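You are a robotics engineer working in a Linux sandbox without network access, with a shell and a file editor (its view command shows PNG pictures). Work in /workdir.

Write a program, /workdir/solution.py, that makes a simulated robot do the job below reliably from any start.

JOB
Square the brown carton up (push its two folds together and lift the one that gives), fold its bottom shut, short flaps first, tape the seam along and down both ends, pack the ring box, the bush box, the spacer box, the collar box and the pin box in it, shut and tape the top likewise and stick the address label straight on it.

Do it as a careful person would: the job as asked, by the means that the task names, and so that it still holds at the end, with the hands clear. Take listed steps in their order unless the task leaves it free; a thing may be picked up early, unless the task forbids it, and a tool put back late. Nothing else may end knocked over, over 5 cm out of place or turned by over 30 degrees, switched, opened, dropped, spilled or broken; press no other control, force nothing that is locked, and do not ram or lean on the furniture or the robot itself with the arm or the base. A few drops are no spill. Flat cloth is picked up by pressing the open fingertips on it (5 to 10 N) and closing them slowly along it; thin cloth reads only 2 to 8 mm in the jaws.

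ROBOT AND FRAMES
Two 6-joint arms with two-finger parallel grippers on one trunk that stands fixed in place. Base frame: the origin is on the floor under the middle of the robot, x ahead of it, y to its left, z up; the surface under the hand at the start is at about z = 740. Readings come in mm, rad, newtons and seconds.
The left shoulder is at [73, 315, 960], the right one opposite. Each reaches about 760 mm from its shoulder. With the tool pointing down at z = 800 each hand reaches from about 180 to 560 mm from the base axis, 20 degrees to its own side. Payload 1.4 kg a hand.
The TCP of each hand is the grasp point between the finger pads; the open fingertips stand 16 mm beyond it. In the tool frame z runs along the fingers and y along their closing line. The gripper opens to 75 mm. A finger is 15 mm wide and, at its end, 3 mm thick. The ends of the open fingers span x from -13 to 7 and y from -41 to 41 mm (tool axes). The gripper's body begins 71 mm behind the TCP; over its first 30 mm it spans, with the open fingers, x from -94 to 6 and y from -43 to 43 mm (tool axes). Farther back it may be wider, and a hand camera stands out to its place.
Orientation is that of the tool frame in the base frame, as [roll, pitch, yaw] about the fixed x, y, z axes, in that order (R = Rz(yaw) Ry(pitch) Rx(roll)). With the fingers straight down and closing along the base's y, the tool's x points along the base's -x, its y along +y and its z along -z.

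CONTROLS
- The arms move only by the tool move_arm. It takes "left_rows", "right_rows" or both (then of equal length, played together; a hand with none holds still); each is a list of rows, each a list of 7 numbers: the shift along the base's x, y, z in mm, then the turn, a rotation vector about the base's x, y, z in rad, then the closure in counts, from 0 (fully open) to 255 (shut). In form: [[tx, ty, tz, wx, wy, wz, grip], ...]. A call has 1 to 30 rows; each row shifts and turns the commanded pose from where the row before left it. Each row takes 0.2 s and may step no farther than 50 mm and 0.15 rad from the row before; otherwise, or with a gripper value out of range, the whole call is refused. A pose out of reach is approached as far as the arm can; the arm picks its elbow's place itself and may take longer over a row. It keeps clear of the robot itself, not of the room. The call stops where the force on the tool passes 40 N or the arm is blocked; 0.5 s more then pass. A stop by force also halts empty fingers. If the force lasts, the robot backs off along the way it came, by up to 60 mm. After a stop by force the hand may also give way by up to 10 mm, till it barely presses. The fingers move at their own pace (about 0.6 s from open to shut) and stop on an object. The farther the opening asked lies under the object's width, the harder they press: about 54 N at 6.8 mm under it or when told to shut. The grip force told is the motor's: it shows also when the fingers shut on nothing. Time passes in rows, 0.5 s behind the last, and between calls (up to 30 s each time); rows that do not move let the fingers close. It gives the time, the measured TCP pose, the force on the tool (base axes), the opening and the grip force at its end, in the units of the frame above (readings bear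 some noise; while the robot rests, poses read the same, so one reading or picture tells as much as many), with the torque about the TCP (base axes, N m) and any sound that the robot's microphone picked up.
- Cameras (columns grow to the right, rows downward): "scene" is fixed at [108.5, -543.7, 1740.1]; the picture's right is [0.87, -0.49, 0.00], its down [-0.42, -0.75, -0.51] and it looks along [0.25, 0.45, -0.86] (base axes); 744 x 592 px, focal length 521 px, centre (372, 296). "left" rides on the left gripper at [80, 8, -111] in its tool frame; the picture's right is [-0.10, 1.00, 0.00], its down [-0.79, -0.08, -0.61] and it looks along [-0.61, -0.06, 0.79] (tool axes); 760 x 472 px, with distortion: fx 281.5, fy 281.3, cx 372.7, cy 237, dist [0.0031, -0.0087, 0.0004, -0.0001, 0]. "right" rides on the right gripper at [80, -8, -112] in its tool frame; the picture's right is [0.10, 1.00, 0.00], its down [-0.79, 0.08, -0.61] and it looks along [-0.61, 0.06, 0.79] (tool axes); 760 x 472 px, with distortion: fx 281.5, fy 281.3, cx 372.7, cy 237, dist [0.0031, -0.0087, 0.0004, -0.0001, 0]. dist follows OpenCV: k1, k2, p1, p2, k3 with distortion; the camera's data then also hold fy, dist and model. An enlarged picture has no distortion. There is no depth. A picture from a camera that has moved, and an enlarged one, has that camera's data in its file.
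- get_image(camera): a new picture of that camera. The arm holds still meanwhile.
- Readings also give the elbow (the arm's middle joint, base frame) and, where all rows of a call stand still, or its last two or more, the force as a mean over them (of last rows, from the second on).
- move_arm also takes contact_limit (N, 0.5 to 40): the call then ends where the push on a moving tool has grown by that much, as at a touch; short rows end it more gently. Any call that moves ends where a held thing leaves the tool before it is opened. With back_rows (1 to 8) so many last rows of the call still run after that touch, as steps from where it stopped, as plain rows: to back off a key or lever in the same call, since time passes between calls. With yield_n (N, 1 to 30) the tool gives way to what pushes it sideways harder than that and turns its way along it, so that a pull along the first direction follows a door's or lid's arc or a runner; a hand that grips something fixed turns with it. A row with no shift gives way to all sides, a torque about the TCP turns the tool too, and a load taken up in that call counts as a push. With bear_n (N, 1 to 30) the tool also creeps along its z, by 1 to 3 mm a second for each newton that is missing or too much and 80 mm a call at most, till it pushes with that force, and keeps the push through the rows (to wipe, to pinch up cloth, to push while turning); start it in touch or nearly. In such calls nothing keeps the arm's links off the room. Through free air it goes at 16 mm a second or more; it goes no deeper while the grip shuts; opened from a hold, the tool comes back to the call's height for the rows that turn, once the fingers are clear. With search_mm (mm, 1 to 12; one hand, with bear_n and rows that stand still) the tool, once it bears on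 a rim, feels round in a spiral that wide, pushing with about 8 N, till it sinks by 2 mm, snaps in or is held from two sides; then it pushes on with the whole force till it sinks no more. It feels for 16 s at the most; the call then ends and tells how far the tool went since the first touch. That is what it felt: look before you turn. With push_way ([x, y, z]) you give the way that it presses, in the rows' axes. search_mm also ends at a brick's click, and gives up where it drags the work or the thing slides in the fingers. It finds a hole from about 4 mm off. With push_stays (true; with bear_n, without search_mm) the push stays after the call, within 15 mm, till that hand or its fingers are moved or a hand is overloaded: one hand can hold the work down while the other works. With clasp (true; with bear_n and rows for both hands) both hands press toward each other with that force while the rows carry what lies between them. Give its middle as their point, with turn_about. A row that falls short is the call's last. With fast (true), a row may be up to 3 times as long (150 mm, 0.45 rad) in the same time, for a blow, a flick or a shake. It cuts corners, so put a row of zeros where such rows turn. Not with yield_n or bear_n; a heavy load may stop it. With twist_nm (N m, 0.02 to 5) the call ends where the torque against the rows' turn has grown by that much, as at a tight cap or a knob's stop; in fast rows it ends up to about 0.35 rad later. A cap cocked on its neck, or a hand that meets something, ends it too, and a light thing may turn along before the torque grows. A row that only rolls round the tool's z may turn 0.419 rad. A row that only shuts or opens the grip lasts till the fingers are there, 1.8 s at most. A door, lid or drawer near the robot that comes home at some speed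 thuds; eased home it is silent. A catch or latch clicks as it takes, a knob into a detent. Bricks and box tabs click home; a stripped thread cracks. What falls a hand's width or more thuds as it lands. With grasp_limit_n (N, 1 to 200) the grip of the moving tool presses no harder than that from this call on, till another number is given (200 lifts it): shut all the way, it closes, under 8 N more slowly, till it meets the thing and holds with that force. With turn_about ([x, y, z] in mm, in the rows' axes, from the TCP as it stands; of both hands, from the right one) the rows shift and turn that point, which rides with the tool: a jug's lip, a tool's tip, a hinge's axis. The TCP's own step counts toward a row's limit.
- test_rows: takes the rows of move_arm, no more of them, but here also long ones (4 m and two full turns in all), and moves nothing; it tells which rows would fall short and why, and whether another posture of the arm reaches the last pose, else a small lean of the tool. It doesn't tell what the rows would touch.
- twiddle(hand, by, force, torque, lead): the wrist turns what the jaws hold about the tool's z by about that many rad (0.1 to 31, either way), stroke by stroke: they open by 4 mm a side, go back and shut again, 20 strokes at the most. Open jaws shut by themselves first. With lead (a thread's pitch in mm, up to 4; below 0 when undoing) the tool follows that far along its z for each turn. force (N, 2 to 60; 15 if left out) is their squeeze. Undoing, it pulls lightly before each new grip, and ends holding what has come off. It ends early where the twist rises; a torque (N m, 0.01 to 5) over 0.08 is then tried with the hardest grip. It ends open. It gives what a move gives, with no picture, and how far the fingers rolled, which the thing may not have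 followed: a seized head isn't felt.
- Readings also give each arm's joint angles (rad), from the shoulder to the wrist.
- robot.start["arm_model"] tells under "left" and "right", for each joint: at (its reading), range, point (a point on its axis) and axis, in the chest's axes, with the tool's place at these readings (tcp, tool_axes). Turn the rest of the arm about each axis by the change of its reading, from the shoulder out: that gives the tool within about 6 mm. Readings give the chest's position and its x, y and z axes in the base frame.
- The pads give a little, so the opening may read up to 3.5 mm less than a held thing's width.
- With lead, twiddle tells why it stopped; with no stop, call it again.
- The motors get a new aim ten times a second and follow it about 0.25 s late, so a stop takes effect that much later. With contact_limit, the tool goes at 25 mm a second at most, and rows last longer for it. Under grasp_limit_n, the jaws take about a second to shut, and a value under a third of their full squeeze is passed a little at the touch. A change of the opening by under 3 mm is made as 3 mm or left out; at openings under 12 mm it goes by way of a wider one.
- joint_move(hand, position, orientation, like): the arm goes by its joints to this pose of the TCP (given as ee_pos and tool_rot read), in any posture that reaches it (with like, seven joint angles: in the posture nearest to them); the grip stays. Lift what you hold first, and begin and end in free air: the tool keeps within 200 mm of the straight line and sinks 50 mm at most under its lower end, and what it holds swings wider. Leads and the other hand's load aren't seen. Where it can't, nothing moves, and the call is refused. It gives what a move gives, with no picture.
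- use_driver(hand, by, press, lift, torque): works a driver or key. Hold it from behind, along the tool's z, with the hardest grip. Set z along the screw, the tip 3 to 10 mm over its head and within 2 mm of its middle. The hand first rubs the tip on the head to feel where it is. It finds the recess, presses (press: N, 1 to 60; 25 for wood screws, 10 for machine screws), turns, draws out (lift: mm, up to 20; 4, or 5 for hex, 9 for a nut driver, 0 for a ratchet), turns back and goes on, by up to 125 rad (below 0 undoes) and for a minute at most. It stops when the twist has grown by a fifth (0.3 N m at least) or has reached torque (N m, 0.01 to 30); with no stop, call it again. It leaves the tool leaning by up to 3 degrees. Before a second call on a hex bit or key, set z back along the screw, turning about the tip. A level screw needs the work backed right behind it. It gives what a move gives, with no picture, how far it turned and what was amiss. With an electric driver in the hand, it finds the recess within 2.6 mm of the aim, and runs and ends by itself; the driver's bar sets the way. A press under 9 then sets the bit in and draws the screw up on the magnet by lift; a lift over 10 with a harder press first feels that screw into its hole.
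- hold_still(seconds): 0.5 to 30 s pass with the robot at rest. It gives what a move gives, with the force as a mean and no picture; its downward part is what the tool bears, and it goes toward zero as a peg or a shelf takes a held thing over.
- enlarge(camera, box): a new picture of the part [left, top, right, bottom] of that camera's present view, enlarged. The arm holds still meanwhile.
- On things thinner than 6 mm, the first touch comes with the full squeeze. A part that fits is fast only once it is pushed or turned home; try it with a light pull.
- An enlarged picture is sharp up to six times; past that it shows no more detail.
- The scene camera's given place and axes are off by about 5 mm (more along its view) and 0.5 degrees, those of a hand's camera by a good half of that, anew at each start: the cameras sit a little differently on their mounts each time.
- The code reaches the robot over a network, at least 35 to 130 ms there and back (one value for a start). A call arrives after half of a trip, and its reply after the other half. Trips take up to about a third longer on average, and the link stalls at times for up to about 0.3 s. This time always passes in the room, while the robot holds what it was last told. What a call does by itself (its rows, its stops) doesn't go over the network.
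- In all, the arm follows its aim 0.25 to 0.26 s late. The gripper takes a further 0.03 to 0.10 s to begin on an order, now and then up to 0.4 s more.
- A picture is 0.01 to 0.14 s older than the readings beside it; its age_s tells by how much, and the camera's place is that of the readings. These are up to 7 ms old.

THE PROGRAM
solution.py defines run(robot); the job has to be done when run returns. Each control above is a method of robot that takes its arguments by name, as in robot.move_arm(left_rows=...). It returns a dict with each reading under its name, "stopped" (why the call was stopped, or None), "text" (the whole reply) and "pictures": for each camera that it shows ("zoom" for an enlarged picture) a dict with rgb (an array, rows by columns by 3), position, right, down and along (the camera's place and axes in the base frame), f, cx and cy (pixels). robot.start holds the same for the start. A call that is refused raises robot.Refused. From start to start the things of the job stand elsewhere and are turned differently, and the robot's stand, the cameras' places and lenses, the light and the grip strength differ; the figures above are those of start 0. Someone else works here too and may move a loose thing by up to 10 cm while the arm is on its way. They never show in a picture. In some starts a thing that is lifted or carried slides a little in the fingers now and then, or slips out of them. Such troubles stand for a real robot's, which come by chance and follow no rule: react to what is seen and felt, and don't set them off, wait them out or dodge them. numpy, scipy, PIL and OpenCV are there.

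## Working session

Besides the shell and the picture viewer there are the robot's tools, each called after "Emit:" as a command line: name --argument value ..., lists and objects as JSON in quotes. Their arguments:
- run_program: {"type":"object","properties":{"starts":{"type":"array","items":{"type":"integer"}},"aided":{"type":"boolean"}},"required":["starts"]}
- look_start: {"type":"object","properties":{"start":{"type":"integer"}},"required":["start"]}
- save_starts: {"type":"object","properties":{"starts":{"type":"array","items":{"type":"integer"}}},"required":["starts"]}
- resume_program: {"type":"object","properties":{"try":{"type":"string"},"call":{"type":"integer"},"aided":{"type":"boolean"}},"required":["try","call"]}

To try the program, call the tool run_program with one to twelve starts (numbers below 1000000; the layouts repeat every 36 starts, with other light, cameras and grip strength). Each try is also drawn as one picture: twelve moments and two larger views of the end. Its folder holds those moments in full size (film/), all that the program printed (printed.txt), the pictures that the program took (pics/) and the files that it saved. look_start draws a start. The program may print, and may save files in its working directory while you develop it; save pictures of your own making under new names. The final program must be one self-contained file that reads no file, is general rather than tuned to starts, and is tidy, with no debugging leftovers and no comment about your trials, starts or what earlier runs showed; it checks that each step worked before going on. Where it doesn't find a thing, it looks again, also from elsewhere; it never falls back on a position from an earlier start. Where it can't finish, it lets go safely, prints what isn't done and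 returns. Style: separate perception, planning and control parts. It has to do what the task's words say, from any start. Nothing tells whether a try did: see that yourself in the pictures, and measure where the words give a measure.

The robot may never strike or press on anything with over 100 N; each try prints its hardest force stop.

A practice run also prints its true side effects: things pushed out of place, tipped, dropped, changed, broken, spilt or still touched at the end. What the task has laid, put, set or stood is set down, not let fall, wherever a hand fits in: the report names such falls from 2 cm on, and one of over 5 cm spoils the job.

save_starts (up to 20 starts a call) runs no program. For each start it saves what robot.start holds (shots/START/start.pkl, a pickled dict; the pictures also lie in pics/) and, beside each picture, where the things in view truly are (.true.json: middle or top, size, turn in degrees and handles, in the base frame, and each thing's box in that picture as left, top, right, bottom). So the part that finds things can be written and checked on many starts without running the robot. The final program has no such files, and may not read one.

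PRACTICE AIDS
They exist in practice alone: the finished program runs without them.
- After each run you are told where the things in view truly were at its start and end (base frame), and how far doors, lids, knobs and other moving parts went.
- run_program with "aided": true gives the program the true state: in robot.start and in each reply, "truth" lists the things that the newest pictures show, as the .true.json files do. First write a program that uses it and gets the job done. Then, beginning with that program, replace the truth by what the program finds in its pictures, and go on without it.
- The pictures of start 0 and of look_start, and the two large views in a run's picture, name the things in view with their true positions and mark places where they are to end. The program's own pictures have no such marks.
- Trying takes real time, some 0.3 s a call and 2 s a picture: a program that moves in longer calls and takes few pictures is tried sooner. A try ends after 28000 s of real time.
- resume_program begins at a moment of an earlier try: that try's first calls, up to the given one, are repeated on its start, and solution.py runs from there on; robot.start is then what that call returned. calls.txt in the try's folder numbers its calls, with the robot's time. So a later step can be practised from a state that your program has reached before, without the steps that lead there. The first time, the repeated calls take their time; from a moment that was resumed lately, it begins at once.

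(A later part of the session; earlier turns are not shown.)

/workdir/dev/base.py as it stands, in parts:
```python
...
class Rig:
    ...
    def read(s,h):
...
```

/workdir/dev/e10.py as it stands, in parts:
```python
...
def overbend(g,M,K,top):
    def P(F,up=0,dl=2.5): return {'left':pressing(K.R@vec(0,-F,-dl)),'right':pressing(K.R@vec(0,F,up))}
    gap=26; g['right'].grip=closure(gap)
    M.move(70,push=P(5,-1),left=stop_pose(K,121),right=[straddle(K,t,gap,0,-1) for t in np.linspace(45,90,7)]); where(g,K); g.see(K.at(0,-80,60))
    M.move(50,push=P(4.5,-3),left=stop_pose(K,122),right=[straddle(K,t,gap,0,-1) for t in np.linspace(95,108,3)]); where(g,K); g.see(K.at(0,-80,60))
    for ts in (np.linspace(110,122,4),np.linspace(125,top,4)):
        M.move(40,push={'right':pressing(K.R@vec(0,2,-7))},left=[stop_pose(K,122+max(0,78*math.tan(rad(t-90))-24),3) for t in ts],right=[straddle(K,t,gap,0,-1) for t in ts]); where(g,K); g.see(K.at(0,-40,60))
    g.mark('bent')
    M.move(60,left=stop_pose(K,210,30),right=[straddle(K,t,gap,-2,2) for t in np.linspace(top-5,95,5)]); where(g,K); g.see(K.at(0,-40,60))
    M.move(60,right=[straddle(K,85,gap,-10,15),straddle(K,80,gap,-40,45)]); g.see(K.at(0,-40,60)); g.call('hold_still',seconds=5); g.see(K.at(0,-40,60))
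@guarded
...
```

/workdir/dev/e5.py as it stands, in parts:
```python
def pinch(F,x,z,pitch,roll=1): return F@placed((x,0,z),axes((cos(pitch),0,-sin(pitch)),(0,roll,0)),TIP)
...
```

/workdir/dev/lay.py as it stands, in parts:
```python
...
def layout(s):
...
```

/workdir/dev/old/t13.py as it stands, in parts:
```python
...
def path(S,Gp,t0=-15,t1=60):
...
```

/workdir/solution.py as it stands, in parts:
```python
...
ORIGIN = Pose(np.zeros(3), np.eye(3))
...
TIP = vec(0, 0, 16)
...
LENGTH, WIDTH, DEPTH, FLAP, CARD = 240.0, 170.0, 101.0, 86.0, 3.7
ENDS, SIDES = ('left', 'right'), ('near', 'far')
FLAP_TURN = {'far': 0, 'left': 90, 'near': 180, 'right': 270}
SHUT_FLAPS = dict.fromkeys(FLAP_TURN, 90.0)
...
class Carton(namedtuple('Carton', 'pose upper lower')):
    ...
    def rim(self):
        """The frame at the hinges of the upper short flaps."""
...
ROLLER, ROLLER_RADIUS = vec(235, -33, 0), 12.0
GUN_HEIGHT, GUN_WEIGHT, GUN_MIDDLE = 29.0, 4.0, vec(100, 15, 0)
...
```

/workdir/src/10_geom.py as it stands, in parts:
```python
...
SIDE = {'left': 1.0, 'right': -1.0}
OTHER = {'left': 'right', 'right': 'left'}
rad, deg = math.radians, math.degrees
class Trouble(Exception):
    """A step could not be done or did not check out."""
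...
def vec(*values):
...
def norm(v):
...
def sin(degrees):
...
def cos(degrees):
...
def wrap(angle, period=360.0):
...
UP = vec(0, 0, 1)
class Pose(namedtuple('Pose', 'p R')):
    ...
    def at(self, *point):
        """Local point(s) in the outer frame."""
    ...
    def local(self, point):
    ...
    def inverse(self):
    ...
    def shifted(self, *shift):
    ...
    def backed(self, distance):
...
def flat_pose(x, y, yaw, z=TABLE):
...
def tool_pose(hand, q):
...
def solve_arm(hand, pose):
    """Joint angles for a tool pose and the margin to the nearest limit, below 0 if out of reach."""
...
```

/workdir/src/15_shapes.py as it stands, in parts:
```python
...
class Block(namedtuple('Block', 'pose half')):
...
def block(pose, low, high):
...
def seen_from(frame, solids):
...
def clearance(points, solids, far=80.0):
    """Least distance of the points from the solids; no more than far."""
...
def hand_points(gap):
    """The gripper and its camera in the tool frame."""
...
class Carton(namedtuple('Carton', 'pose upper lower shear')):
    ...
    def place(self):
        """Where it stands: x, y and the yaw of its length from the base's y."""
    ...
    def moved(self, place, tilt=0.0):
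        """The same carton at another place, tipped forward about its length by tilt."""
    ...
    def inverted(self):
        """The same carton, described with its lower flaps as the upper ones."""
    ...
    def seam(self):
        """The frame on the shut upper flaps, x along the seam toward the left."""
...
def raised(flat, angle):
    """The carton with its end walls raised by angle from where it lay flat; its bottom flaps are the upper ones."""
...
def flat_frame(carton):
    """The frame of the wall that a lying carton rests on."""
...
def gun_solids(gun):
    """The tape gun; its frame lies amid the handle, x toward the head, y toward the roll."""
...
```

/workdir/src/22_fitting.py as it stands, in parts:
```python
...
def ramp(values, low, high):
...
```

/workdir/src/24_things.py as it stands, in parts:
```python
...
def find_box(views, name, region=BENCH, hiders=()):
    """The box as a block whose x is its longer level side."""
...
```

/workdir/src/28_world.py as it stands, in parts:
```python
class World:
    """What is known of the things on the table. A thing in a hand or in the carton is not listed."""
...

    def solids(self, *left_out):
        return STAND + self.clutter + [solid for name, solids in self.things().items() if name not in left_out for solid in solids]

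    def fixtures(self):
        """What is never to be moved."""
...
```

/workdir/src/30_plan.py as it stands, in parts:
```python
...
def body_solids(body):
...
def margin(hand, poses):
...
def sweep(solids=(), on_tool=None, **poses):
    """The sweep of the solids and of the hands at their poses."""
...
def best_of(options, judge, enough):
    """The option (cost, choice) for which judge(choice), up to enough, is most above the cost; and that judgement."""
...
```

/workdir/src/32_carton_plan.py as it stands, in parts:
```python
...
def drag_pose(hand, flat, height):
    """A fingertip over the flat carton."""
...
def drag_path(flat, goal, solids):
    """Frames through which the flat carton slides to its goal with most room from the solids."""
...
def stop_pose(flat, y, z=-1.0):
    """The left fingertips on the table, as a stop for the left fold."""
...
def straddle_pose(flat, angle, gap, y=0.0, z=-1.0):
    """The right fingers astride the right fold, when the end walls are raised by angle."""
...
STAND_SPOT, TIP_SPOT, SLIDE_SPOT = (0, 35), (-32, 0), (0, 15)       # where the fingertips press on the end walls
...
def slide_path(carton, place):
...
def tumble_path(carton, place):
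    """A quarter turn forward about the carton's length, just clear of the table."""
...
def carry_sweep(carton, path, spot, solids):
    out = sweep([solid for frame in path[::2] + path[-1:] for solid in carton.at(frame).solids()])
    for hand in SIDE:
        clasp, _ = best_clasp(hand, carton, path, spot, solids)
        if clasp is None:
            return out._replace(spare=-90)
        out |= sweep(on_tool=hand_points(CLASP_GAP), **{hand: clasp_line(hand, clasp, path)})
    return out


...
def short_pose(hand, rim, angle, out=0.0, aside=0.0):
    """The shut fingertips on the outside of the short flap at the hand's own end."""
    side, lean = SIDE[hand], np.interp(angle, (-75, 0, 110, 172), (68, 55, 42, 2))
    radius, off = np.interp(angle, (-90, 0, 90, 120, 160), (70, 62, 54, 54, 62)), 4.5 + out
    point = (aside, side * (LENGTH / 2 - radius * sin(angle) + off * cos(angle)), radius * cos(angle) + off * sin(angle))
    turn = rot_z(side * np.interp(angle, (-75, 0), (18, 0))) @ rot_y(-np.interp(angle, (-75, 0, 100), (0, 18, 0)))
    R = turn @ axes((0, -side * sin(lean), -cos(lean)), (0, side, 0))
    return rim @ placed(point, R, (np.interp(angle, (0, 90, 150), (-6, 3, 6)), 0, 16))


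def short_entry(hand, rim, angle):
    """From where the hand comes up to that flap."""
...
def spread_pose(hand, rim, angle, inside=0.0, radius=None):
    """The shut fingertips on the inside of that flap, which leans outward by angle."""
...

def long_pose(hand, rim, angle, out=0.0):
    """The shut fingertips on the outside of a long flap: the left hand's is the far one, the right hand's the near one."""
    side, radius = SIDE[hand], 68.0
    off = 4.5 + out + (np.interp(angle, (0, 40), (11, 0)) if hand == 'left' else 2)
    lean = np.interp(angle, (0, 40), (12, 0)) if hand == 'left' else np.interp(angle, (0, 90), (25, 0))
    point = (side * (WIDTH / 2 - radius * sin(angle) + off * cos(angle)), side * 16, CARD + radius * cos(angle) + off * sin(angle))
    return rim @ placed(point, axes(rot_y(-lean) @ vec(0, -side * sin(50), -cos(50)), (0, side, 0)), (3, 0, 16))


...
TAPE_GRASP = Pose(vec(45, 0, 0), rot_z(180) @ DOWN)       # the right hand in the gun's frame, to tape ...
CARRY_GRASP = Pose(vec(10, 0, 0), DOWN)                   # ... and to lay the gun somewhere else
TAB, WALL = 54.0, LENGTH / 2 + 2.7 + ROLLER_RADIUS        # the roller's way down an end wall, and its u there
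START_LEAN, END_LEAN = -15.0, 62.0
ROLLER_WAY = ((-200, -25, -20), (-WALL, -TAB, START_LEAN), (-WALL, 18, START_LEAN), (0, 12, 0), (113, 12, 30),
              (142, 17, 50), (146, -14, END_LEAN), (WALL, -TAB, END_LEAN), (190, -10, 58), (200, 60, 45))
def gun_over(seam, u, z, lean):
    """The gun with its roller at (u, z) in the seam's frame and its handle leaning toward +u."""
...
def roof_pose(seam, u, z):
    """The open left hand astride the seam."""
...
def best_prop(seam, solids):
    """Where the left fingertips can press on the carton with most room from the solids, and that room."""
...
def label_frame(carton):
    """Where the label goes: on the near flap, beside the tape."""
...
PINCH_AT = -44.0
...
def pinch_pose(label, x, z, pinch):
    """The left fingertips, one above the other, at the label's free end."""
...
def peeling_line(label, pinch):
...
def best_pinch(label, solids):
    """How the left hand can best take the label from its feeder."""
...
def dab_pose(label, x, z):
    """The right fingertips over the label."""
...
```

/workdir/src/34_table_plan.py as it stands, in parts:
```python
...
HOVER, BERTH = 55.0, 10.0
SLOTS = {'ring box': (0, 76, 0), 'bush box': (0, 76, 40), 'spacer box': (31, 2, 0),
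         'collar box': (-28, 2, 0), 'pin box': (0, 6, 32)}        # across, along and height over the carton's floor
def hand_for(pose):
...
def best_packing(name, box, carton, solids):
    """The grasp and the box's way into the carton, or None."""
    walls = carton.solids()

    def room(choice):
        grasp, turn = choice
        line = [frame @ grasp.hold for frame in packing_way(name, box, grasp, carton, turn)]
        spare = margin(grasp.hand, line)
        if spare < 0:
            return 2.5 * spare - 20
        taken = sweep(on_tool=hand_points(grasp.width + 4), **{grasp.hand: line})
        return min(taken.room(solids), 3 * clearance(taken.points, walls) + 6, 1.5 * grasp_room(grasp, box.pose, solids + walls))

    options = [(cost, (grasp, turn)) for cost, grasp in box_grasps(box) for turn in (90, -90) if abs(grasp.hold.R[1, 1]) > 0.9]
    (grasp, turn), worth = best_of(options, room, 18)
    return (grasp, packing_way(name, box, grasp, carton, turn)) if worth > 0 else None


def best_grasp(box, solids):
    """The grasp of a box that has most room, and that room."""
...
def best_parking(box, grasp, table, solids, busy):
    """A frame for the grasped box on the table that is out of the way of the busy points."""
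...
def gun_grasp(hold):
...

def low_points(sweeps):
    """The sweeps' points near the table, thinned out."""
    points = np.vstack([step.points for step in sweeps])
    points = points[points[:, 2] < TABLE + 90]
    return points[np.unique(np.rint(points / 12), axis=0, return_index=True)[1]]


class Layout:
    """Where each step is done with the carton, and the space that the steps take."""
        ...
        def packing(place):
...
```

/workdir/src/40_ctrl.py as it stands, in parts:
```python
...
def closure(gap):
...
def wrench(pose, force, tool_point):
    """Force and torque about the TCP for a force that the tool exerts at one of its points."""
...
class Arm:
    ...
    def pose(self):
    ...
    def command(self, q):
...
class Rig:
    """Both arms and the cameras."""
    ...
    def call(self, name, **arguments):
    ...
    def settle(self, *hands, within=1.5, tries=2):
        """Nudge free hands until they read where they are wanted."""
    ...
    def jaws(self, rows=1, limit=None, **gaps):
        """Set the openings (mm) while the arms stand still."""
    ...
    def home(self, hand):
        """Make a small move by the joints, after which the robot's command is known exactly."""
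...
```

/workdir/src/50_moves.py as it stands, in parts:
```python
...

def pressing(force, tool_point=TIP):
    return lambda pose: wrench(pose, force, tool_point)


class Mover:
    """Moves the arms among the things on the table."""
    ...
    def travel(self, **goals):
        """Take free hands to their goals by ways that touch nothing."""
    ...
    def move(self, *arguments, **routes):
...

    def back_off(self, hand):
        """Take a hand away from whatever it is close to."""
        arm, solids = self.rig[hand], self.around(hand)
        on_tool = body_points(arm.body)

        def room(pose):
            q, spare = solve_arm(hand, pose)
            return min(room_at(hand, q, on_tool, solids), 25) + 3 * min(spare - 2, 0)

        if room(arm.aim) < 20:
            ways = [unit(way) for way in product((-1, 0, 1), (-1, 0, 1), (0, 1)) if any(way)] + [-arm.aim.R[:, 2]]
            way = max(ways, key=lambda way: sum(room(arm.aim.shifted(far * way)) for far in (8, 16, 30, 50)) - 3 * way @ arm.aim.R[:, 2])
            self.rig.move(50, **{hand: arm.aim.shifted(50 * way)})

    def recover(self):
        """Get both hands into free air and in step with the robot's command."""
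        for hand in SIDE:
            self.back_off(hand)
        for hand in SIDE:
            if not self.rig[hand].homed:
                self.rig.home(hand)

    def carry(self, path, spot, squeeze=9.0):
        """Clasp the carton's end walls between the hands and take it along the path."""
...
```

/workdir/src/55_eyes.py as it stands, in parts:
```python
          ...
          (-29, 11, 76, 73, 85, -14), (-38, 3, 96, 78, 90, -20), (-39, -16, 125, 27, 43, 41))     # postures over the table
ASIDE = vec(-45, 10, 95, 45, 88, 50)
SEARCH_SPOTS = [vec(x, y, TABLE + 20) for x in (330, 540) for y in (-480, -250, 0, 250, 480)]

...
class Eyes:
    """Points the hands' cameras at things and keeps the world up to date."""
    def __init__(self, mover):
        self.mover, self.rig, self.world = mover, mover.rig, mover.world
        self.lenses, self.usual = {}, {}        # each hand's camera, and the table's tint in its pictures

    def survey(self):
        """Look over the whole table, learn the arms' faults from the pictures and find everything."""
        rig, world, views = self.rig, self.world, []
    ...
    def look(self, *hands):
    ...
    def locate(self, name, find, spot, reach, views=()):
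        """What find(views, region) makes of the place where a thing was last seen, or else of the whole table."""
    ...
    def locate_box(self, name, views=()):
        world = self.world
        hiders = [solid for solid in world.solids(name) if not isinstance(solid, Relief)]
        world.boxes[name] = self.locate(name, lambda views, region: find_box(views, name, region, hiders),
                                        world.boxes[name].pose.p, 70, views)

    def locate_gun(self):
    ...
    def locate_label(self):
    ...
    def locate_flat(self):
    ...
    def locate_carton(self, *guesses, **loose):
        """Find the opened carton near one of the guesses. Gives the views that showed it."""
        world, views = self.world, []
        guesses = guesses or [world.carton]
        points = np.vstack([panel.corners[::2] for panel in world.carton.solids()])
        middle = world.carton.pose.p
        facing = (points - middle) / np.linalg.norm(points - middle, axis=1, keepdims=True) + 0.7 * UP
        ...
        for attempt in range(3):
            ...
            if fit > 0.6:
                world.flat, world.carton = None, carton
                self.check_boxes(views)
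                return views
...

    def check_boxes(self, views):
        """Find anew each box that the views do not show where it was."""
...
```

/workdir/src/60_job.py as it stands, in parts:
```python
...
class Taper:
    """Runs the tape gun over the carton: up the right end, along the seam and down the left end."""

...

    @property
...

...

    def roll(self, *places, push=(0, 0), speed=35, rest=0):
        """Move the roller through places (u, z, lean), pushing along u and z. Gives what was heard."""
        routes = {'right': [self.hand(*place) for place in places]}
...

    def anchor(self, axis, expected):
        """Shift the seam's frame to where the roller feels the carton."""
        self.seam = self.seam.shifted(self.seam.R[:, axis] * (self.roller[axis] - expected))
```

```bash
cd /workdir; git init -q . 2>/dev/null; printf 'runs/\nview/\nshots/\nstart0/\n*.pkl\n' > .gitignore; mv src/60_job.py dev/old/60_job_old.py
cat > src/60_skills.py <<'E'


# =============================================================================
# Control: the hands' skills
# =============================================================================

class Skill:
    def __init__(self, mover):
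        self.mover, self.rig, self.world = mover, mover.rig, mover.world


class Porter(Skill):
    """Picks up and sets down the boxes and the tape gun."""

    def hover(self, grasp, pose):
        self.rig.jaws(**{grasp.hand: grasp.gap})
        self.mover.travel(**{grasp.hand: (pose @ grasp.hold).backed(HOVER)})

    def pick(self, grasp, pose, solids, weight, middle):
        """Lift the thing at pose, which is made of the solids and has its weight at middle."""
        hand, tool, arm = grasp.hand, pose @ grasp.hold, self.rig[grasp.hand]
        self.mover.travel(**{hand: tool.backed(HOVER)})
        self.mover.move(80, **{hand: tool.backed(26)})
        self.rig.settle(hand)
        self.mover.move(50, **{hand: tool})
        self.rig.settle(hand, within=2.5, tries=1)
        self.rig.jaws(3, **{hand: 0})
        if abs(arm.opening - grasp.width + 1.5) > 5:
            self.rig.jaws(2, **{hand: grasp.gap})
            self.mover.move(80, **{hand: tool.backed(HOVER)})
            raise Trouble('the grasp missed')
        held = pose @ grasp.held
        arm.carried, arm.load = seen_from(held, solids), (weight, held.local(middle))
        self.mover.move(80, **{hand: [tool.shifted(0, 0, 20), held.shifted(0, 0, 30).backed(30)]})

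    def lower(self, hand, tool):
        """Ease what the hand holds onto its support."""
        self.rig.settle(hand)
        self.mover.move(45, **{hand: tool.shifted(0, 0, -1)})
        self.rig[hand].load = None
        self.mover.move(**{hand: tool})

    def release(self, hand, gap):
        self.rig[hand].carried, self.rig[hand].load = [], None
        self.rig.jaws(2, **{hand: gap})

    def put(self, grasp, pose):
        """Set the thing down on the table at pose."""
        hand, tool = grasp.hand, pose @ grasp.held
        self.mover.travel(**{hand: tool.shifted(0, 0, 50)})
        self.mover.move(80, **{hand: tool.shifted(0, 0, 14)})
        self.lower(hand, tool)
        self.release(hand, grasp.width + 12)
        self.mover.move(90, **{hand: tool.backed(HOVER)})

    def pack(self, grasp, way):
        """Take the box along its way into the carton and leave it there; the hand ends above the carton."""
        hand, line = grasp.hand, [frame @ grasp.held for frame in way]
        self.mover.travel(**{hand: line[0]})
        self.mover.move(**{hand: line[1:3]})
        self.rig.settle(hand)
        self.mover.move(80, **{hand: line[3:5]})
        self.lower(hand, line[5])
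        self.release(hand, grasp.width + 7)
        self.mover.move(80, **{hand: line[4:1:-1]})


class Squarer(Skill):
    """Opens the flat carton: the left fingertips stop one fold while the right ones lift the other."""

    STOP, OVERBENT = LENGTH / 2 + 1, 138.0

    def __init__(self, mover, flat):
        super().__init__(mover)
        self.flat, self.gap = flat, 16.0

    def hover(self):
        self.rig.jaws(left=0, right=0)
        self.mover.travel(**{hand: drag_pose(hand, self.flat, 50) for hand in SIDE})

    def drag(self, path):
        push = {hand: pressing(-5 * UP) for hand in SIDE}
        self.hover()
        self.mover.move(50, **{hand: drag_pose(hand, self.flat, 14) for hand in SIDE})
        self.mover.move(40, push=push, rest=1, **{hand: drag_pose(hand, self.flat, 9) for hand in SIDE})
        self.mover.move(80, push=push, **{hand: [drag_pose(hand, frame, 9) for frame in path] for hand in SIDE})
        self.world.flat = self.flat = path[-1]
        self.mover.move(60, **{hand: drag_pose(hand, self.flat, 50) for hand in SIDE})

    def straddle(self, angle, y=0.0, z=-1.0):
        return straddle_pose(self.flat, angle, self.gap, y, z)

    def squeeze(self, angles, force, lift, speed=40, rest=0, stop=STOP, y=0.0):
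        """Push the folds together while the right one goes through the angles."""
        push = {'left': pressing(self.flat.R @ vec(0, -force, -2.5 - max(lift, 0))), 'right': pressing(self.flat.R @ vec(0, force, lift))}
        self.mover.move(speed, push=push, rest=rest, left=stop_pose(self.flat, stop), right=[self.straddle(angle, y) for angle in angles])

    def take_hold(self, angle):
        """Get the fingers to both folds of the carton, whose end walls are raised by angle."""
        self.gap, off = (16.0, -7) if angle < 30 else (30.0, -3)
        self.rig.jaws(left=0, right=self.gap)
        self.mover.travel(left=stop_pose(self.flat, 146, 30), right=self.straddle(angle, off, 5).backed(30))
        self.mover.move(50, left=stop_pose(self.flat, 146, 4), right=self.straddle(angle, off, 6))
        self.rig.settle(*SIDE)
        self.squeeze([angle], 0, -2, 30, 1, 144, off)
        if angle < 30:
            self.squeeze([angle], 0, -2, 35, 0, 106, 12)
            felt = self.flat.local(self.rig['left'].pose.at(0, 3, 16))[1]
            self.flat = self.flat.shifted(self.flat.R[:, 1] * (felt - self.STOP))
        else:
            self.squeeze([angle], 0, -2, 35)

    def crack(self, angle):
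        """Push the folds together and lift the one that gives."""
        self.squeeze([angle], 8, -2, 30, 2)
        self.squeeze([max(angle, 9)], 12, 1)
        for force in (17, 23):
            self.squeeze([max(angle, 10)], force, force / 12, rest=2)
        self.squeeze([max(angle, 12)], 7, 0.6, rest=1)
        self.squeeze(np.linspace(max(angle, 20), 40, 3), 5.5, 0, 60)

    def overbend(self, angle, seconds):
        """Fold the carton past square and hold it there, so that it springs back to square."""
        self.gap = 26.0
        self.rig['right'].grip = closure(self.gap)
        if angle < 85:
            self.squeeze(np.linspace(angle + 5, 90, 7), 5, -1, 70)
        self.squeeze(np.linspace(95, 108, 3), 4.5, -3, 50)
        angles = np.linspace(110, self.OVERBENT, 8)
        self.mover.move(40, push={'right': pressing(self.flat.R @ vec(0, 2, -7))}, right=[self.straddle(angle) for angle in angles],
                        left=[stop_pose(self.flat, 98 + 78 * math.tan(rad(angle - 90)), 3) for angle in angles])
        self.rig.call('hold_still', seconds=max(0.5, seconds))
        self.mover.move(60, left=stop_pose(self.flat, 210, 30), right=[self.straddle(angle, -2, 2) for angle in np.linspace(130, 100, 5)])
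        self.mover.move(60, right=[self.straddle(90, -10, 20), self.straddle(85, -40, 45)])

    def open(self, angle, seconds):
        self.take_hold(angle)
        if angle < 30:
            self.crack(angle)
        self.world.flat, self.world.carton = None, raised(self.flat, 90)
        self.overbend(max(angle, 40), seconds)


class Folder(Skill):
    """Bends the upper flaps with shut fingertips."""

    def __init__(self, mover):
        super().__init__(mover)
        self.rim, self.angles = self.world.carton.rim, self.world.carton.upper

    def flap_push(self, hand, kind, force, first):
        """A push square to a flap that grows to force as the flap turns from its first angle."""
        way, hinge, lag, span = {short_pose: (vec(0, 1, 0), vec(0, LENGTH / 2, 0), 0, 60),
                                 spread_pose: (vec(0, -1, 0), vec(0, LENGTH / 2, 0), 0, 60),
                                 long_pose: (vec(1, 0, 0), vec(WIDTH / 2, 0, 0), -5, 25)}[kind]
        way, hinge = SIDE[hand] * way, SIDE[hand] * hinge

        def push(pose):
            tip = self.rim.local(pose.at(TIP)) - hinge
            angle = wrap(deg(math.atan2(-tip @ way, tip[2])) - 50) + 50
            return wrench(pose, -force * ramp(angle - first, lag, lag + span) * self.rim.R @ (cos(angle) * way + sin(angle) * UP), TIP)

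        return push

    def turn(self, kind, force, spans, rest=0, first=0.0, **options):
        """Take the hands' flaps of one kind through their spans of angles."""
        self.mover.move(70, push={hand: self.flap_push(hand, kind, force, first) for hand in spans}, rest=rest,
                        **{hand: [kind(hand, self.rim, angle, **options.get(hand, {})) for angle in np.linspace(*span, 10)]
                           for hand, span in spans.items()})

    def leave(self, kind, start, end, hands):
        """Let the flaps spring back and take the hands off."""
        self.mover.move(80, **{hand: [kind(hand, self.rim, angle) for angle in np.linspace(start, end, 7)]
                               + [kind(hand, self.rim, end).shifted(self.rim.R @ vec(0, 80 * SIDE[hand], 50))] for hand in hands})

    def bent(self, **angles):
        self.world.carton = self.world.carton.bent(**angles)

    def reach_shorts(self, hands):
        self.rig.jaws(**dict.fromkeys(hands, 0))
        self.mover.travel(**{hand: short_entry(hand, self.rim, self.angles[hand]) for hand in hands})
        self.mover.move(60, **{hand: short_pose(hand, self.rim, self.angles[hand], 7) for hand in hands})
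        self.rig.settle(*hands)

    def reach_longs(self, hands):
        """Get the fingertips behind the long flaps; gives the angles to start from."""
        starts = {hand: min(self.angles[LONG_FLAP[hand]], 40) for hand in hands}
        self.rig.jaws(**dict.fromkeys(hands, 0))
        self.mover.travel(**{hand: long_pose(hand, self.rim, angle, 20) for hand, angle in starts.items()})
        self.rig.settle(*hands)
        return starts

    def crease_shorts(self, hands):
        """Fold short flaps far into the empty carton, so that they stay down."""
        self.reach_shorts(hands)
        self.turn(short_pose, 5, {hand: (self.angles[hand], 177) for hand in hands})
        self.bent(**dict.fromkeys(hands, 100))
        self.leave(short_pose, 177, 75, hands)

    def crease_longs(self, starts=None, seconds=0.5):
        """Press both long flaps shut, so that they stay half shut."""
        self.turn(long_pose, 6, {hand: (angle, 95) for hand, angle in (starts or self.reach_longs(SIDE)).items()}, rest=1)
        self.rig.call('hold_still', seconds=seconds)
        self.bent(near=45, far=45)
        self.leave(long_pose, 90, 30, SIDE)

    def spread(self, hands):
        """Bend short flaps outward, out of the way of the packing."""
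        starts = {hand: -self.angles[hand] for hand in hands}
        self.rig.jaws(**dict.fromkeys(hands, 0))
        self.mover.travel(**{hand: spread_pose(hand, self.rim, angle, 35, 115) for hand, angle in starts.items()})
        self.mover.move(60, **{hand: spread_pose(hand, self.rim, angle, 30, 72) for hand, angle in starts.items()})
        self.rig.settle(*hands)
        self.turn(spread_pose, 3.5, {hand: (angle, 130) for hand, angle in starts.items()})
        self.bent(**dict.fromkeys(hands, -66))
        self.mover.move(80, **{hand: [spread_pose(hand, self.rim, angle) for angle in np.linspace(130, 50, 6)]
                               + [spread_pose(hand, self.rim, 45, 10, 100)] for hand in hands})

    def close_over_goods(self):
        """Fold the right short flap to stay, and hold the left one down until a long flap lies over it."""
        spans = {hand: (self.angles[hand], 97) for hand in SIDE}
        self.reach_shorts(SIDE)
        self.turn(short_pose, 3, spans, first=min(self.angles[hand] for hand in SIDE) - 5, left={'aside': 28})
        self.turn(short_pose, 5, {'right': (97, 177)})
        self.bent(left=97, right=100)
        self.leave(short_pose, 177, 75, ['right'])
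        self.turn(long_pose, 4, {'right': (self.reach_longs(['right'])['right'], 42)})
        self.bent(near=42, left=60)
        held = self.rig['left'].aim
        self.mover.move(80, left=[held.shifted(self.rim.R @ vec(0, y, z)) for y, z in ((15, 12), (110, 45))])
        self.turn(long_pose, 4, {'left': (self.reach_longs(['left'])['left'], 42)})
        self.crease_longs(dict.fromkeys(SIDE, 42))


class Taper(Skill):
    """Runs the tape gun over the carton: up the right end, along the seam and down the left end."""

    def __init__(self, mover):
        super().__init__(mover)
        self.seam, self.grasp = self.world.carton.seam, TAPE_GRASP
        self.prop = None        # where the left hand holds the carton down

    @property
    def roller(self):
        return self.seam.local((self.rig['right'].pose @ self.grasp.inverse()).at(ROLLER))

    def hand(self, u, z, lean):
        return gun_over(self.seam, u, z, lean) @ self.grasp

    def roll(self, *places, push=(0, 0), speed=35, rest=0):
        """Move the roller through places (u, z, lean), pushing along u and z. Gives what was heard."""
        routes = {'right': [self.hand(*place) for place in places]}
        pushes = {'right': pressing(self.seam.R @ vec(push[0], 0, push[1]), self.grasp.inverse().at(ROLLER))}
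        if self.prop:
            routes['left'], pushes['left'] = self.prop, pressing(self.seam.R @ vec(-0.4 * push[0], 0, -11))
        self.mover.move(speed, push=pushes, rest=rest, **routes)
        return self.rig.heard

    def anchor(self, axis, expected):
        """Shift the seam's frame to where the roller feels the carton."""
        self.seam = self.seam.shifted(self.seam.R[:, axis] * (self.roller[axis] - expected))

    def press_on(self, place, way, forces):
        """Press the roller on ever harder until the tape is heard to take; gives the force that it needed."""
        for force in forces:
            heard = self.roll(place, push=force * vec(*way), rest=1)
            if way[0]:
                self.anchor(0, place[0])
            if heard:
                break
        return force

    def hold_flaps(self):
        self.rig.jaws(left=72)
        self.mover.travel(right=self.hand(*ROLLER_WAY[0]), left=roof_pose(self.seam, 10, 95))
        self.mover.move(80, left=roof_pose(self.seam, 0, 68))
        self.rig.settle(*SIDE)
        for z, force, gap in ((27, 5, 72), (6, 9, 60), (1, 11, 36)):
            self.rig['left'].grip = closure(gap)
            self.mover.move(50, push={'left': pressing(-force * UP)}, rest=1, left=roof_pose(self.seam, 0, z))
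        self.prop = self.rig['left'].aim
        self.world.carton = self.world.carton.bent(**SHUT_FLAPS)

    def let_go(self, *line):
        self.prop = None
        self.mover.move(70, left=line)
        self.rig['left'].grip = closure(10)
        self.mover.travel(left=tool_pose('left', ASIDE))

    def first_end(self):
        self.roll((-160, -TAB, START_LEAN), speed=70)
        self.rig.settle('right')
        force = self.press_on((-WALL, -TAB, START_LEAN), (1, 0), range(2, 8))
        self.roll((-WALL, -10, START_LEAN), push=(force + 0.5, 0))
        self.anchor(0, -WALL)
        self.roll((-WALL - 3, -8, START_LEAN), (-WALL, 18, START_LEAN), (-98, 20, START_LEAN), speed=50)

    def along_seam(self):
        force = self.press_on((-100, 12, -12), (0, -1), range(2, 7))
        self.roll((-50, 12, -10), push=(0.5, -force - 0.5))
        self.let_go(roof_pose(self.seam, 6, 12), roof_pose(self.seam, 40, 45))
        self.roll((0, 12, 0), (60, 12, 15), (113, 12, 30), push=(0.5, -6.5), speed=45)
        self.anchor(2, 12)

    def second_end(self):
        self.roll((115, 18, 30), (142, 17, 50), (146, -14, END_LEAN), speed=45)
        self.rig.settle('right')
        body = self.rig['right'].body
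        lowest = body._replace(q=solve_arm('right', self.hand(WALL, -TAB, END_LEAN))[0])
        prop, _ = best_prop(self.seam, body_solids(body) + body_solids(lowest))
        self.mover.travel(left=prop.shifted(0, 0, 25))
        self.prop = prop
        self.roll((138, -14, END_LEAN), rest=1)
        force = self.press_on((WALL, -14, END_LEAN), (-1, 0), range(3, 8))
        self.roll((WALL, -TAB, END_LEAN), push=(-force - 0.7, 0))
        self.roll((WALL + 6, -TAB, END_LEAN))
        self.let_go(prop.shifted(0, 0, 30))
        self.roll(*ROLLER_WAY[-2:], speed=80)

    def tape(self):
        self.hold_flaps()
        self.first_end()
        self.along_seam()
        self.second_end()


class Labeller(Skill):
    """Takes the label with the left hand and presses it on with the right one."""

    def __init__(self, mover):
        super().__init__(mover)
        self.pinch = best_pinch(self.world.label, self.world.solids('feeder'))
        self.target = label_frame(self.world.carton)

    def left(self, x, z, pitch=28):
        return pinch_pose(self.target, x, z, self.pinch._replace(pitch=pitch))

    def peel(self):
        line = peeling_line(self.world.label, self.pinch)
        self.rig.jaws(left=26, right=0)
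        self.mover.travel(left=line[0])
        self.rig.settle('left')
        self.mover.move(40, left=line[1])
        self.rig.settle('left')
        self.rig.jaws(3, left=0)
        self.mover.move(50, left=line[2:])
        level = pinch_pose(ORIGIN, PINCH_AT, 0, self.pinch._replace(pitch=0))
        self.rig['left'].carried = seen_from(level, [block(ORIGIN, (-57, -38, -25), (50, 38, 5))])

    def bring(self):
        self.mover.travel(left=self.left(PINCH_AT, 85, 20), right=dab_pose(self.target, 120, 70))
        self.rig.settle('left')

    def dab(self, x, force=6):
        self.mover.move(50, right=dab_pose(self.target, x, 14))
        self.rig.settle('right')
        self.mover.move(30, push={'right': pressing(-force * UP)}, rest=2, right=dab_pose(self.target, x, 0))

    def lift_dab(self, x, z=14):
        self.mover.move(40, right=dab_pose(self.target, x, z))

    def stick(self):
        self.mover.move(40, left=self.left(PINCH_AT, 45, 20))
        self.rig.settle('left', within=1.0)
        self.mover.move(30, left=[self.left(PINCH_AT, 15, 20), self.left(PINCH_AT, 8)])
        self.rig.settle('left')
        self.lift_dab(55, 40)
        self.dab(42, 5)
        self.lift_dab(42)
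        self.dab(5)
        self.rig['left'].carried = []
        self.rig.jaws(2, left=9)
        self.mover.move(30, left=[self.left(-57, 10), self.left(-72, 12), self.left(-100, 20)])
        self.mover.move(left=self.left(-130, 75))
        self.lift_dab(5)
        self.lift_dab(-38, 25)
        self.dab(-38)
        self.lift_dab(-38, 50)
E
cat > src/70_job.py <<'E'


# =============================================================================
# The job, step by step
# =============================================================================

ATTEMPTS = 4
BOX_WEIGHT = 2.5


class Job:
    """Each step first looks how things stand, so that it can be begun anew after trouble."""

    def __init__(self, robot):
        self.rig, self.world = Rig(robot), World()
        self.mover = Mover(self.rig, self.world)
        self.eyes, self.porter = Eyes(self.mover), Porter(self.mover)
        self.layout = self.gun_home = None
        self.in_hand = {}       # by hand: the name of the thing, its grasp and where it was taken from

    def steps(self):
        return [('look over the table', self.look_over),
                ('make room', self.make_room),
                ('square the carton up', self.square_up),
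                ('fold the bottom shut', self.fold_bottom),
                ('tape the bottom', lambda: self.tape(self.layout.bottom)),
                ('turn the carton over', self.turn_over),
                *[('pack the ' + name, lambda name=name: self.pack(name)) for name in SLOTS],
                ('fold the top shut', self.fold_top),
                ('tape the top', lambda: self.tape(self.layout.top)),
                ('stick the label on', self.stick_label),
                ('put the tape gun back', self.put_gun_back)]

    def attempt(self, name, step):
        """Whether the step could be done."""
        for _ in range(ATTEMPTS):
            try:
                self.recover()
                step()
                return True
            except (Trouble, self.rig.robot.Refused) as trouble:
                print('%s: %s' % (name, trouble))
        return False

    def recover(self):
        """Get the hands free after trouble: find what has slipped from them and set down what has not."""
        self.mover.recover()
        for hand, (name, grasp, source) in list(self.in_hand.items()):
            arm = self.rig[hand]
            if abs(arm.opening - grasp.width) > 7 or not arm.carried:
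                self.porter.release(hand, grasp.gap)
                self.laid(hand, flat_pose(*(arm.aim @ grasp.held.inverse()).p[:2], source.yaw, source.p[2]))
                self.eyes.locate_gun() if name == 'gun' else self.eyes.locate_box(name)
            elif name != 'gun':
                self.put(hand, source)

    # ------------------------------------------------------------------------- boxes and gun

    def laid(self, hand, pose):
        """Note that the thing from the hand now lies at pose."""
        name = self.in_hand.pop(hand)[0]
        if name == 'gun':
            self.world.gun = pose
        else:
            self.world.boxes[name] = Block(pose, vec(*BOXES[name][1]) / 2)

    def put(self, hand, pose):
        self.porter.put(self.in_hand[hand][1], pose)
        self.laid(hand, pose)

    def pick(self, name, grasp, pose, solids, weight, middle):
        try:
            self.porter.pick(grasp, pose, solids, weight, middle)
        finally:
            if self.rig[grasp.hand].carried:
                self.in_hand[grasp.hand] = (name, grasp, pose)
                self.world.remove(name)

    def fetch_box(self, name, plan):
        """Pick up a box as plan(box) says: a grasp and what is to follow. Gives the latter."""
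        world = self.world
        for _ in range(4):
            box = world.boxes[name]
            grasp, sequel = plan(box)
            self.porter.hover(grasp, box.pose)
            self.eyes.locate_box(name, self.eyes.look(grasp.hand))
            distance, angle = box.pose.gap(world.boxes[name].pose)
            if distance < 8 and angle < 10:
                box = world.boxes[name]
                self.pick(name, grasp, box.pose, [box], BOX_WEIGHT, box.pose.p)
                return sequel
        raise Trouble('the %s does not stay where it is' % name)

    def fetch_gun(self, hold):
        world, grasp = self.world, gun_grasp(hold)
        if 'right' in self.in_hand:
            if self.in_hand['right'][1].hold is hold:
                return
            self.put('right', self.layout.gun_rest)
        for _ in range(4):
            gun = world.gun
            if margin('right', [(gun @ hold).backed(height) for height in (0, HOVER)]) < 2:
                if hold is CARRY_GRASP:
                    raise Trouble('the tape gun is out of reach')
                self.move_gun(self.layout.gun_rest)
                continue
            self.porter.hover(grasp, gun)
            self.eyes.locate_gun()
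            if gun.gap(world.gun)[0] < 15:
                return self.pick('gun', grasp, world.gun, gun_solids(world.gun), GUN_WEIGHT, world.gun.at(GUN_MIDDLE))
        raise Trouble('the tape gun does not stay where it is')

    def move_gun(self, goal):
        self.fetch_gun(CARRY_GRASP)
        self.put('right', goal)

    def park(self, name):
        def plan(box):
            solids = self.world.solids(name)
            grasp, room = best_grasp(box, solids)
            if room < -8:
                raise Trouble('there is no way to grasp the ' + name)
            return grasp, (grasp.hand, best_parking(box, grasp, self.world.table, solids, self.layout.busy))

        self.put(*self.fetch_box(name, plan))

    def clear_boxes(self):
        """Park the boxes that lie in the way or could not be packed from where they lie, the freest first."""
        world = self.world
        for _ in range(2 * len(BOXES)):
            names = [name for name in world.boxes if self.layout.misplaced(name, world)]
            if not names:
                break
            self.park(max(names, key=lambda name: best_grasp(world.boxes[name], world.solids(name))[1]))

    # ------------------------------------------------------------------------- the steps

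    def look_over(self):
        self.eyes.survey()
        self.gun_home, self.layout = self.world.gun, Layout(self.world)

    def make_room(self):
        self.clear_boxes()
        if not self.world.gun or self.world.gun.gap(self.layout.gun_rest)[0] > 30:
            self.move_gun(self.layout.gun_rest)

    def square_up(self):
        world, goal = self.world, flat_pose(*self.layout.squaring)
        for _ in range(8):
            if world.carton:
                self.eyes.locate_lying()
            self.clear_boxes()
            if world.carton:
                short = -world.carton.shear
                if short < 3.5:
                    return
                Squarer(self.mover, flat_frame(world.carton)).open(90 - short, min(7.0, 0.4 * short))
                continue
            distance, angle = world.flat.gap(goal)
            if distance < 14 and angle < 5:
                Squarer(self.mover, world.flat).open(2, 7.0)
                continue
            Squarer(self.mover, world.flat).hover()
            self.eyes.locate_flat()
            Squarer(self.mover, world.flat).drag(drag_path(world.flat, goal, world.solids('carton')))
            self.eyes.locate_flat()
        raise Trouble('the carton does not stay square')

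    def tumble(self, place, spot):
        """Give the carton a quarter turn forward."""
        before = self.world.carton
        self.clear_boxes()
        self.mover.carry(tumble_path(before, place), spot)
        self.eyes.locate_carton(self.world.carton, before, shear=3)
        if self.world.carton.pose.R[:, 2] @ before.pose.R[:, 2] > 0.7:
            raise Trouble('the carton did not turn')

    def slide(self, place, within=16.0):
        """Bring the carton to a place unless it is there."""
        for _ in range(3):
            if norm((self.world.carton.place - place) * (1, 1, 3)) < within:
                break
            self.clear_boxes()
            self.mover.carry(slide_path(self.world.carton, place), SLIDE_SPOT, 11.0)
            self.eyes.locate_carton()

    def fold_bottom(self):
        world = self.world
        self.eyes.make_sure()
        if world.carton.pose.R[2, 2] < 0.7:
            self.tumble(self.layout.folding, STAND_SPOT)
        self.slide(self.layout.folding, 35)
        for _ in range(5):
            angles = world.carton.upper
            risen = [hand for hand in SIDE if angles[hand] < 80 and angles['near'] < 20]
            if risen:
                Folder(self.mover).crease_shorts(risen)
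            elif min(angles['near'], angles['far']) < 37:
                Folder(self.mover).crease_longs()
            else:
                return
            self.eyes.locate_flaps()
        raise Trouble('the flaps do not stay folded')

    def tape(self, place):
        world = self.world
        if 'right' in self.in_hand:
            self.put('right', self.layout.gun_rest)
        self.eyes.make_sure()
        self.slide(place)
        self.fetch_gun(TAPE_GRASP)
        Taper(self.mover).tape()
        self.put('right', self.layout.gun_rest)
        self.eyes.locate_flaps()
        if min(world.carton.upper[name] for name in SIDES) < 82:
            raise Trouble('the tape does not hold the flaps')
        world.carton = world.carton.bent(**SHUT_FLAPS)

    def turn_over(self):
        world = self.world
        self.eyes.make_sure()
        if world.carton.upper['near'] > 60:
            if world.carton.pose.R[2, 2] > 0.7:
                self.tumble(self.layout.tipping, TIP_SPOT)
            if world.carton.pose.R[2, 2] > -0.7:
                self.tumble(self.layout.packing, TIP_SPOT)
            world.carton = world.carton.inverted()
        self.slide(self.layout.packing, 30)
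        for _ in range(3):
            upright = [hand for hand in SIDE if world.carton.upper[hand] > -48]
            if not upright:
                return
            Folder(self.mover).spread(upright)
            self.eyes.locate_flaps()
        raise Trouble('the short flaps do not stay spread')

    def pack(self, name):
        world = self.world
        self.eyes.make_sure()
        self.mover.stand_aside(OTHER[hand_for(world.boxes[name].pose)])

        def plan(box):
            grasp, way = best_packing(name, box, world.carton, world.solids('carton', name))
            if not grasp:
                raise Trouble('the %s cannot be packed from where it lies' % name)
            return grasp, (grasp, way)

        if not best_packing(name, world.boxes[name], world.carton, world.solids('carton', name))[0]:
            self.park(name)
        grasp, way = self.fetch_box(name, plan)
        self.porter.pack(grasp, way)
        del self.in_hand[grasp.hand]
        self.eyes.look(grasp.hand)
        self.eyes.locate_flaps()

    def fold_top(self):
        world = self.world
        self.eyes.make_sure()
        for _ in range(3):
            angles = world.carton.upper
            if max(angles['near'], angles['far']) < 20:
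                Folder(self.mover).close_over_goods()
            elif min(angles['near'], angles['far']) < 37:
                Folder(self.mover).crease_longs()
            else:
                return
            self.eyes.locate_flaps()
        raise Trouble('the flaps do not stay folded')

    def stick_label(self):
        self.eyes.make_sure()
        self.mover.stand_aside('right')
        self.eyes.locate_label()
        labeller = Labeller(self.mover)
        labeller.peel()
        labeller.bring()
        self.eyes.look('right', 'left')
        labeller.stick()
        self.eyes.locate_carton()

    def put_gun_back(self):
        world = self.world
        self.eyes.make_sure()
        self.slide(place_clear_of(world, self.gun_home), 10)
        self.mover.stand_aside('left')
        self.move_gun(self.gun_home)
        self.eyes.locate_gun()
        distance, angle = world.gun.gap(self.gun_home)
        if distance > 20 or angle > 12:
            raise Trouble('the tape gun is not in its place')

    def finish(self):
        """Set down what the hands hold and take them clear."""
        self.recover()
        if 'right' in self.in_hand:
            self.put('right', self.layout.gun_rest)
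        self.mover.stand_aside(*SIDE)


def run(robot):
    job = Job(robot)
    steps = job.steps()
    while steps and job.attempt(*steps[0]):
        steps.pop(0)
    job.attempt('take the hands clear', job.finish)
    print('Not done: ' + '; '.join(name for name, _ in steps) if steps else 'All done.')
E
python3 - <<'E'
p='/workdir/src/28_world.py'; s=open(p).read()
s=s.replace('''    def solids(self, *left_out):''','''    def remove(self, name):
        if name == 'gun':
            self.gun = None
        else:
            del self.boxes[name]

    def solids(self, *left_out):''')
open(p,'w').write(s)
p='/workdir/src/32_carton_plan.py'; s=open(p).read()
s=s.replace("point = (aside, side","point = (aside * ramp(angle, 0, 60), side")
s=s.replace('''def long_pose(hand, rim, angle, out=0.0):
    """The shut fingertips on the outside of a long flap: the left hand's is the far one, the right hand's the near one."""''','''LONG_FLAP = {'left': 'far', 'right': 'near'}


def long_pose(hand, rim, angle, out=0.0):
    """The shut fingertips on the outside of the hand's long flap."""''')
open(p,'w').write(s)
p='/workdir/src/34_table_plan.py'; s=open(p).read()
s=s.replace('''"""The grasp and the box's way into the carton, or None."""''','''"""The grasp and the box's way into the carton, or twice None."""''')
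s=s.replace("if worth > 0 else None\n","if worth > 0 else (None, None)\n")
s=s.replace('''def low_points(''','''def place_clear_of(world, gun):
    """The nearest place for the carton that leaves room to lay the gun down."""
    carton, solids = world.carton, world.solids('carton')
    needed = sweep(gun_solids(gun), hand_points(50), right=[(gun @ CARRY_GRASP).backed(height) for height in (0, HOVER)]).points

    def room(place):
        least = clearance(needed, carton.moved(place).solids())
        if least < 0 or norm(place - carton.place) < 1:
            return least
        return min(least, carry_sweep(carton, slide_path(carton, place), SLIDE_SPOT, solids).room(solids))

    steps = product((-20, 0, 20), (0, 30, 50, 70, 90), (0, -10, -20))
    return best_of([(norm(step) / 12, carton.place + step) for step in steps], room, 18)[0]


def low_points(''')
s+='''        self.verdicts = {}

    def misplaced(self, name, world):
        """Whether a box lies in the way, or where it could not be packed from."""
        box = world.boxes[name]
        key = (name, *box.pose.p)
        if key not in self.verdicts:
            self.verdicts[key] = (box.distance(self.busy).min() < BERTH - 4
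                                  or not best_packing(name, box, self.open_carton, world.fixtures())[0])
        return self.verdicts[key]
'''
open(p,'w').write(s)
p='/workdir/src/50_moves.py'; s=open(p).read()
s=s.replace('''    def back_off(self, hand):''','''    def stand_aside(self, *hands):
        self.travel(**{hand: tool_pose(hand, ASIDE) for hand in hands})

    def back_off(self, hand):''')
s=s.replace('''def pressing(''','''ASIDE = vec(-45, 10, 95, 45, 88, 50)        # a posture out of the other hand's way


def pressing(''')
s=s.replace('''        """Get both hands into free air and in step with the robot's command."""
        for hand in SIDE:
            self.back_off(hand)
''','''        """Get both hands into free air and in step with the robot's command."""
        for hand in SIDE:
            self.back_off(hand)
''')
open(p,'w').write(s)
p='/workdir/src/55_eyes.py'; s=open(p).read()
s=s.replace("ASIDE = vec(-45, 10, 95, 45, 88, 50)\n","")
s=s.replace('''        world.boxes[name] = self.locate(name, lambda views, region: find_box(views, name, region, hiders),
                                        world.boxes[name].pose.p, 70, views)
''','''        before = world.boxes[name].pose
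        box = self.locate(name, lambda views, region: find_box(views, name, region, hiders), before.p, 70, views)
        world.boxes[name] = box._replace(pose=flat_pose(*box.pose.p[:2], before.yaw + wrap(box.pose.yaw - before.yaw, 180), box.pose.p[2]))
''')
s=s.replace('''                world.flat, world.carton = None, carton
''','''                world.flat, world.carton, self.sure = None, carton, True
''')
s=s.replace('''    def check_boxes(self, views):''','''    def locate_lying(self):
        """Find the carton as it lies, anywhere from flat to past square."""
        world, flat = self.world, flat_frame(self.world.carton)
        self.locate_carton(*[raised(flat, angle) for angle in range(2, 120, 8)], shear=10)
        if world.carton.shear < -82:
            world.flat, world.carton = flat_frame(world.carton), None
            self.locate_flat()

    def locate_flaps(self):
        return self.locate_carton(shear=3, **dict.fromkeys(FLAP_TURN, 16))

    def make_sure(self):
        """Find the carton anew if there has been trouble since it was last seen."""
        if not self.sure:
            self.locate_flaps()

    def check_boxes(self, views):''')
s=s.replace('''in its pictures

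''','''in its pictures
        self.sure = False                       # whether the carton is as the world has it

''')
open(p,'w').write(s)
p='/workdir/src/70_job.py'; s=open(p).read()
s=s.replace('''        for _ in range(ATTEMPTS):
            try:
                self.recover()
''','''        for count in range(ATTEMPTS):
            try:
                if count:
                    self.recover()
''')
s=s.replace('''        self.mover.recover()
        for hand, (name''','''        self.eyes.sure = False
        self.mover.recover()
        for hand, (name''')
s=s.replace('''        self.eyes.survey()
''','''        for hand in SIDE:
            self.rig.home(hand)
        self.eyes.survey()
''')
open(p,'w').write(s)
E
ls runs/061_start12/pics | head -8; head -12 runs/061_start12/calls.txt
```

```text
000_left.json
000_left.png
000_right.json
000_right.png
000_scene.json
000_scene.png
006_left.json
006_left.png
1 0.8 s joint_move
2 1.6 s joint_move
3 5.3 s move_arm
4 6.0 s move_arm
5 6.1 s get_image
6 6.2 s get_image
7 9.0 s move_arm
8 9.8 s move_arm
9 9.8 s get_image
10 9.9 s get_image
11 13.5 s move_arm
12 14.3 s move_arm
```

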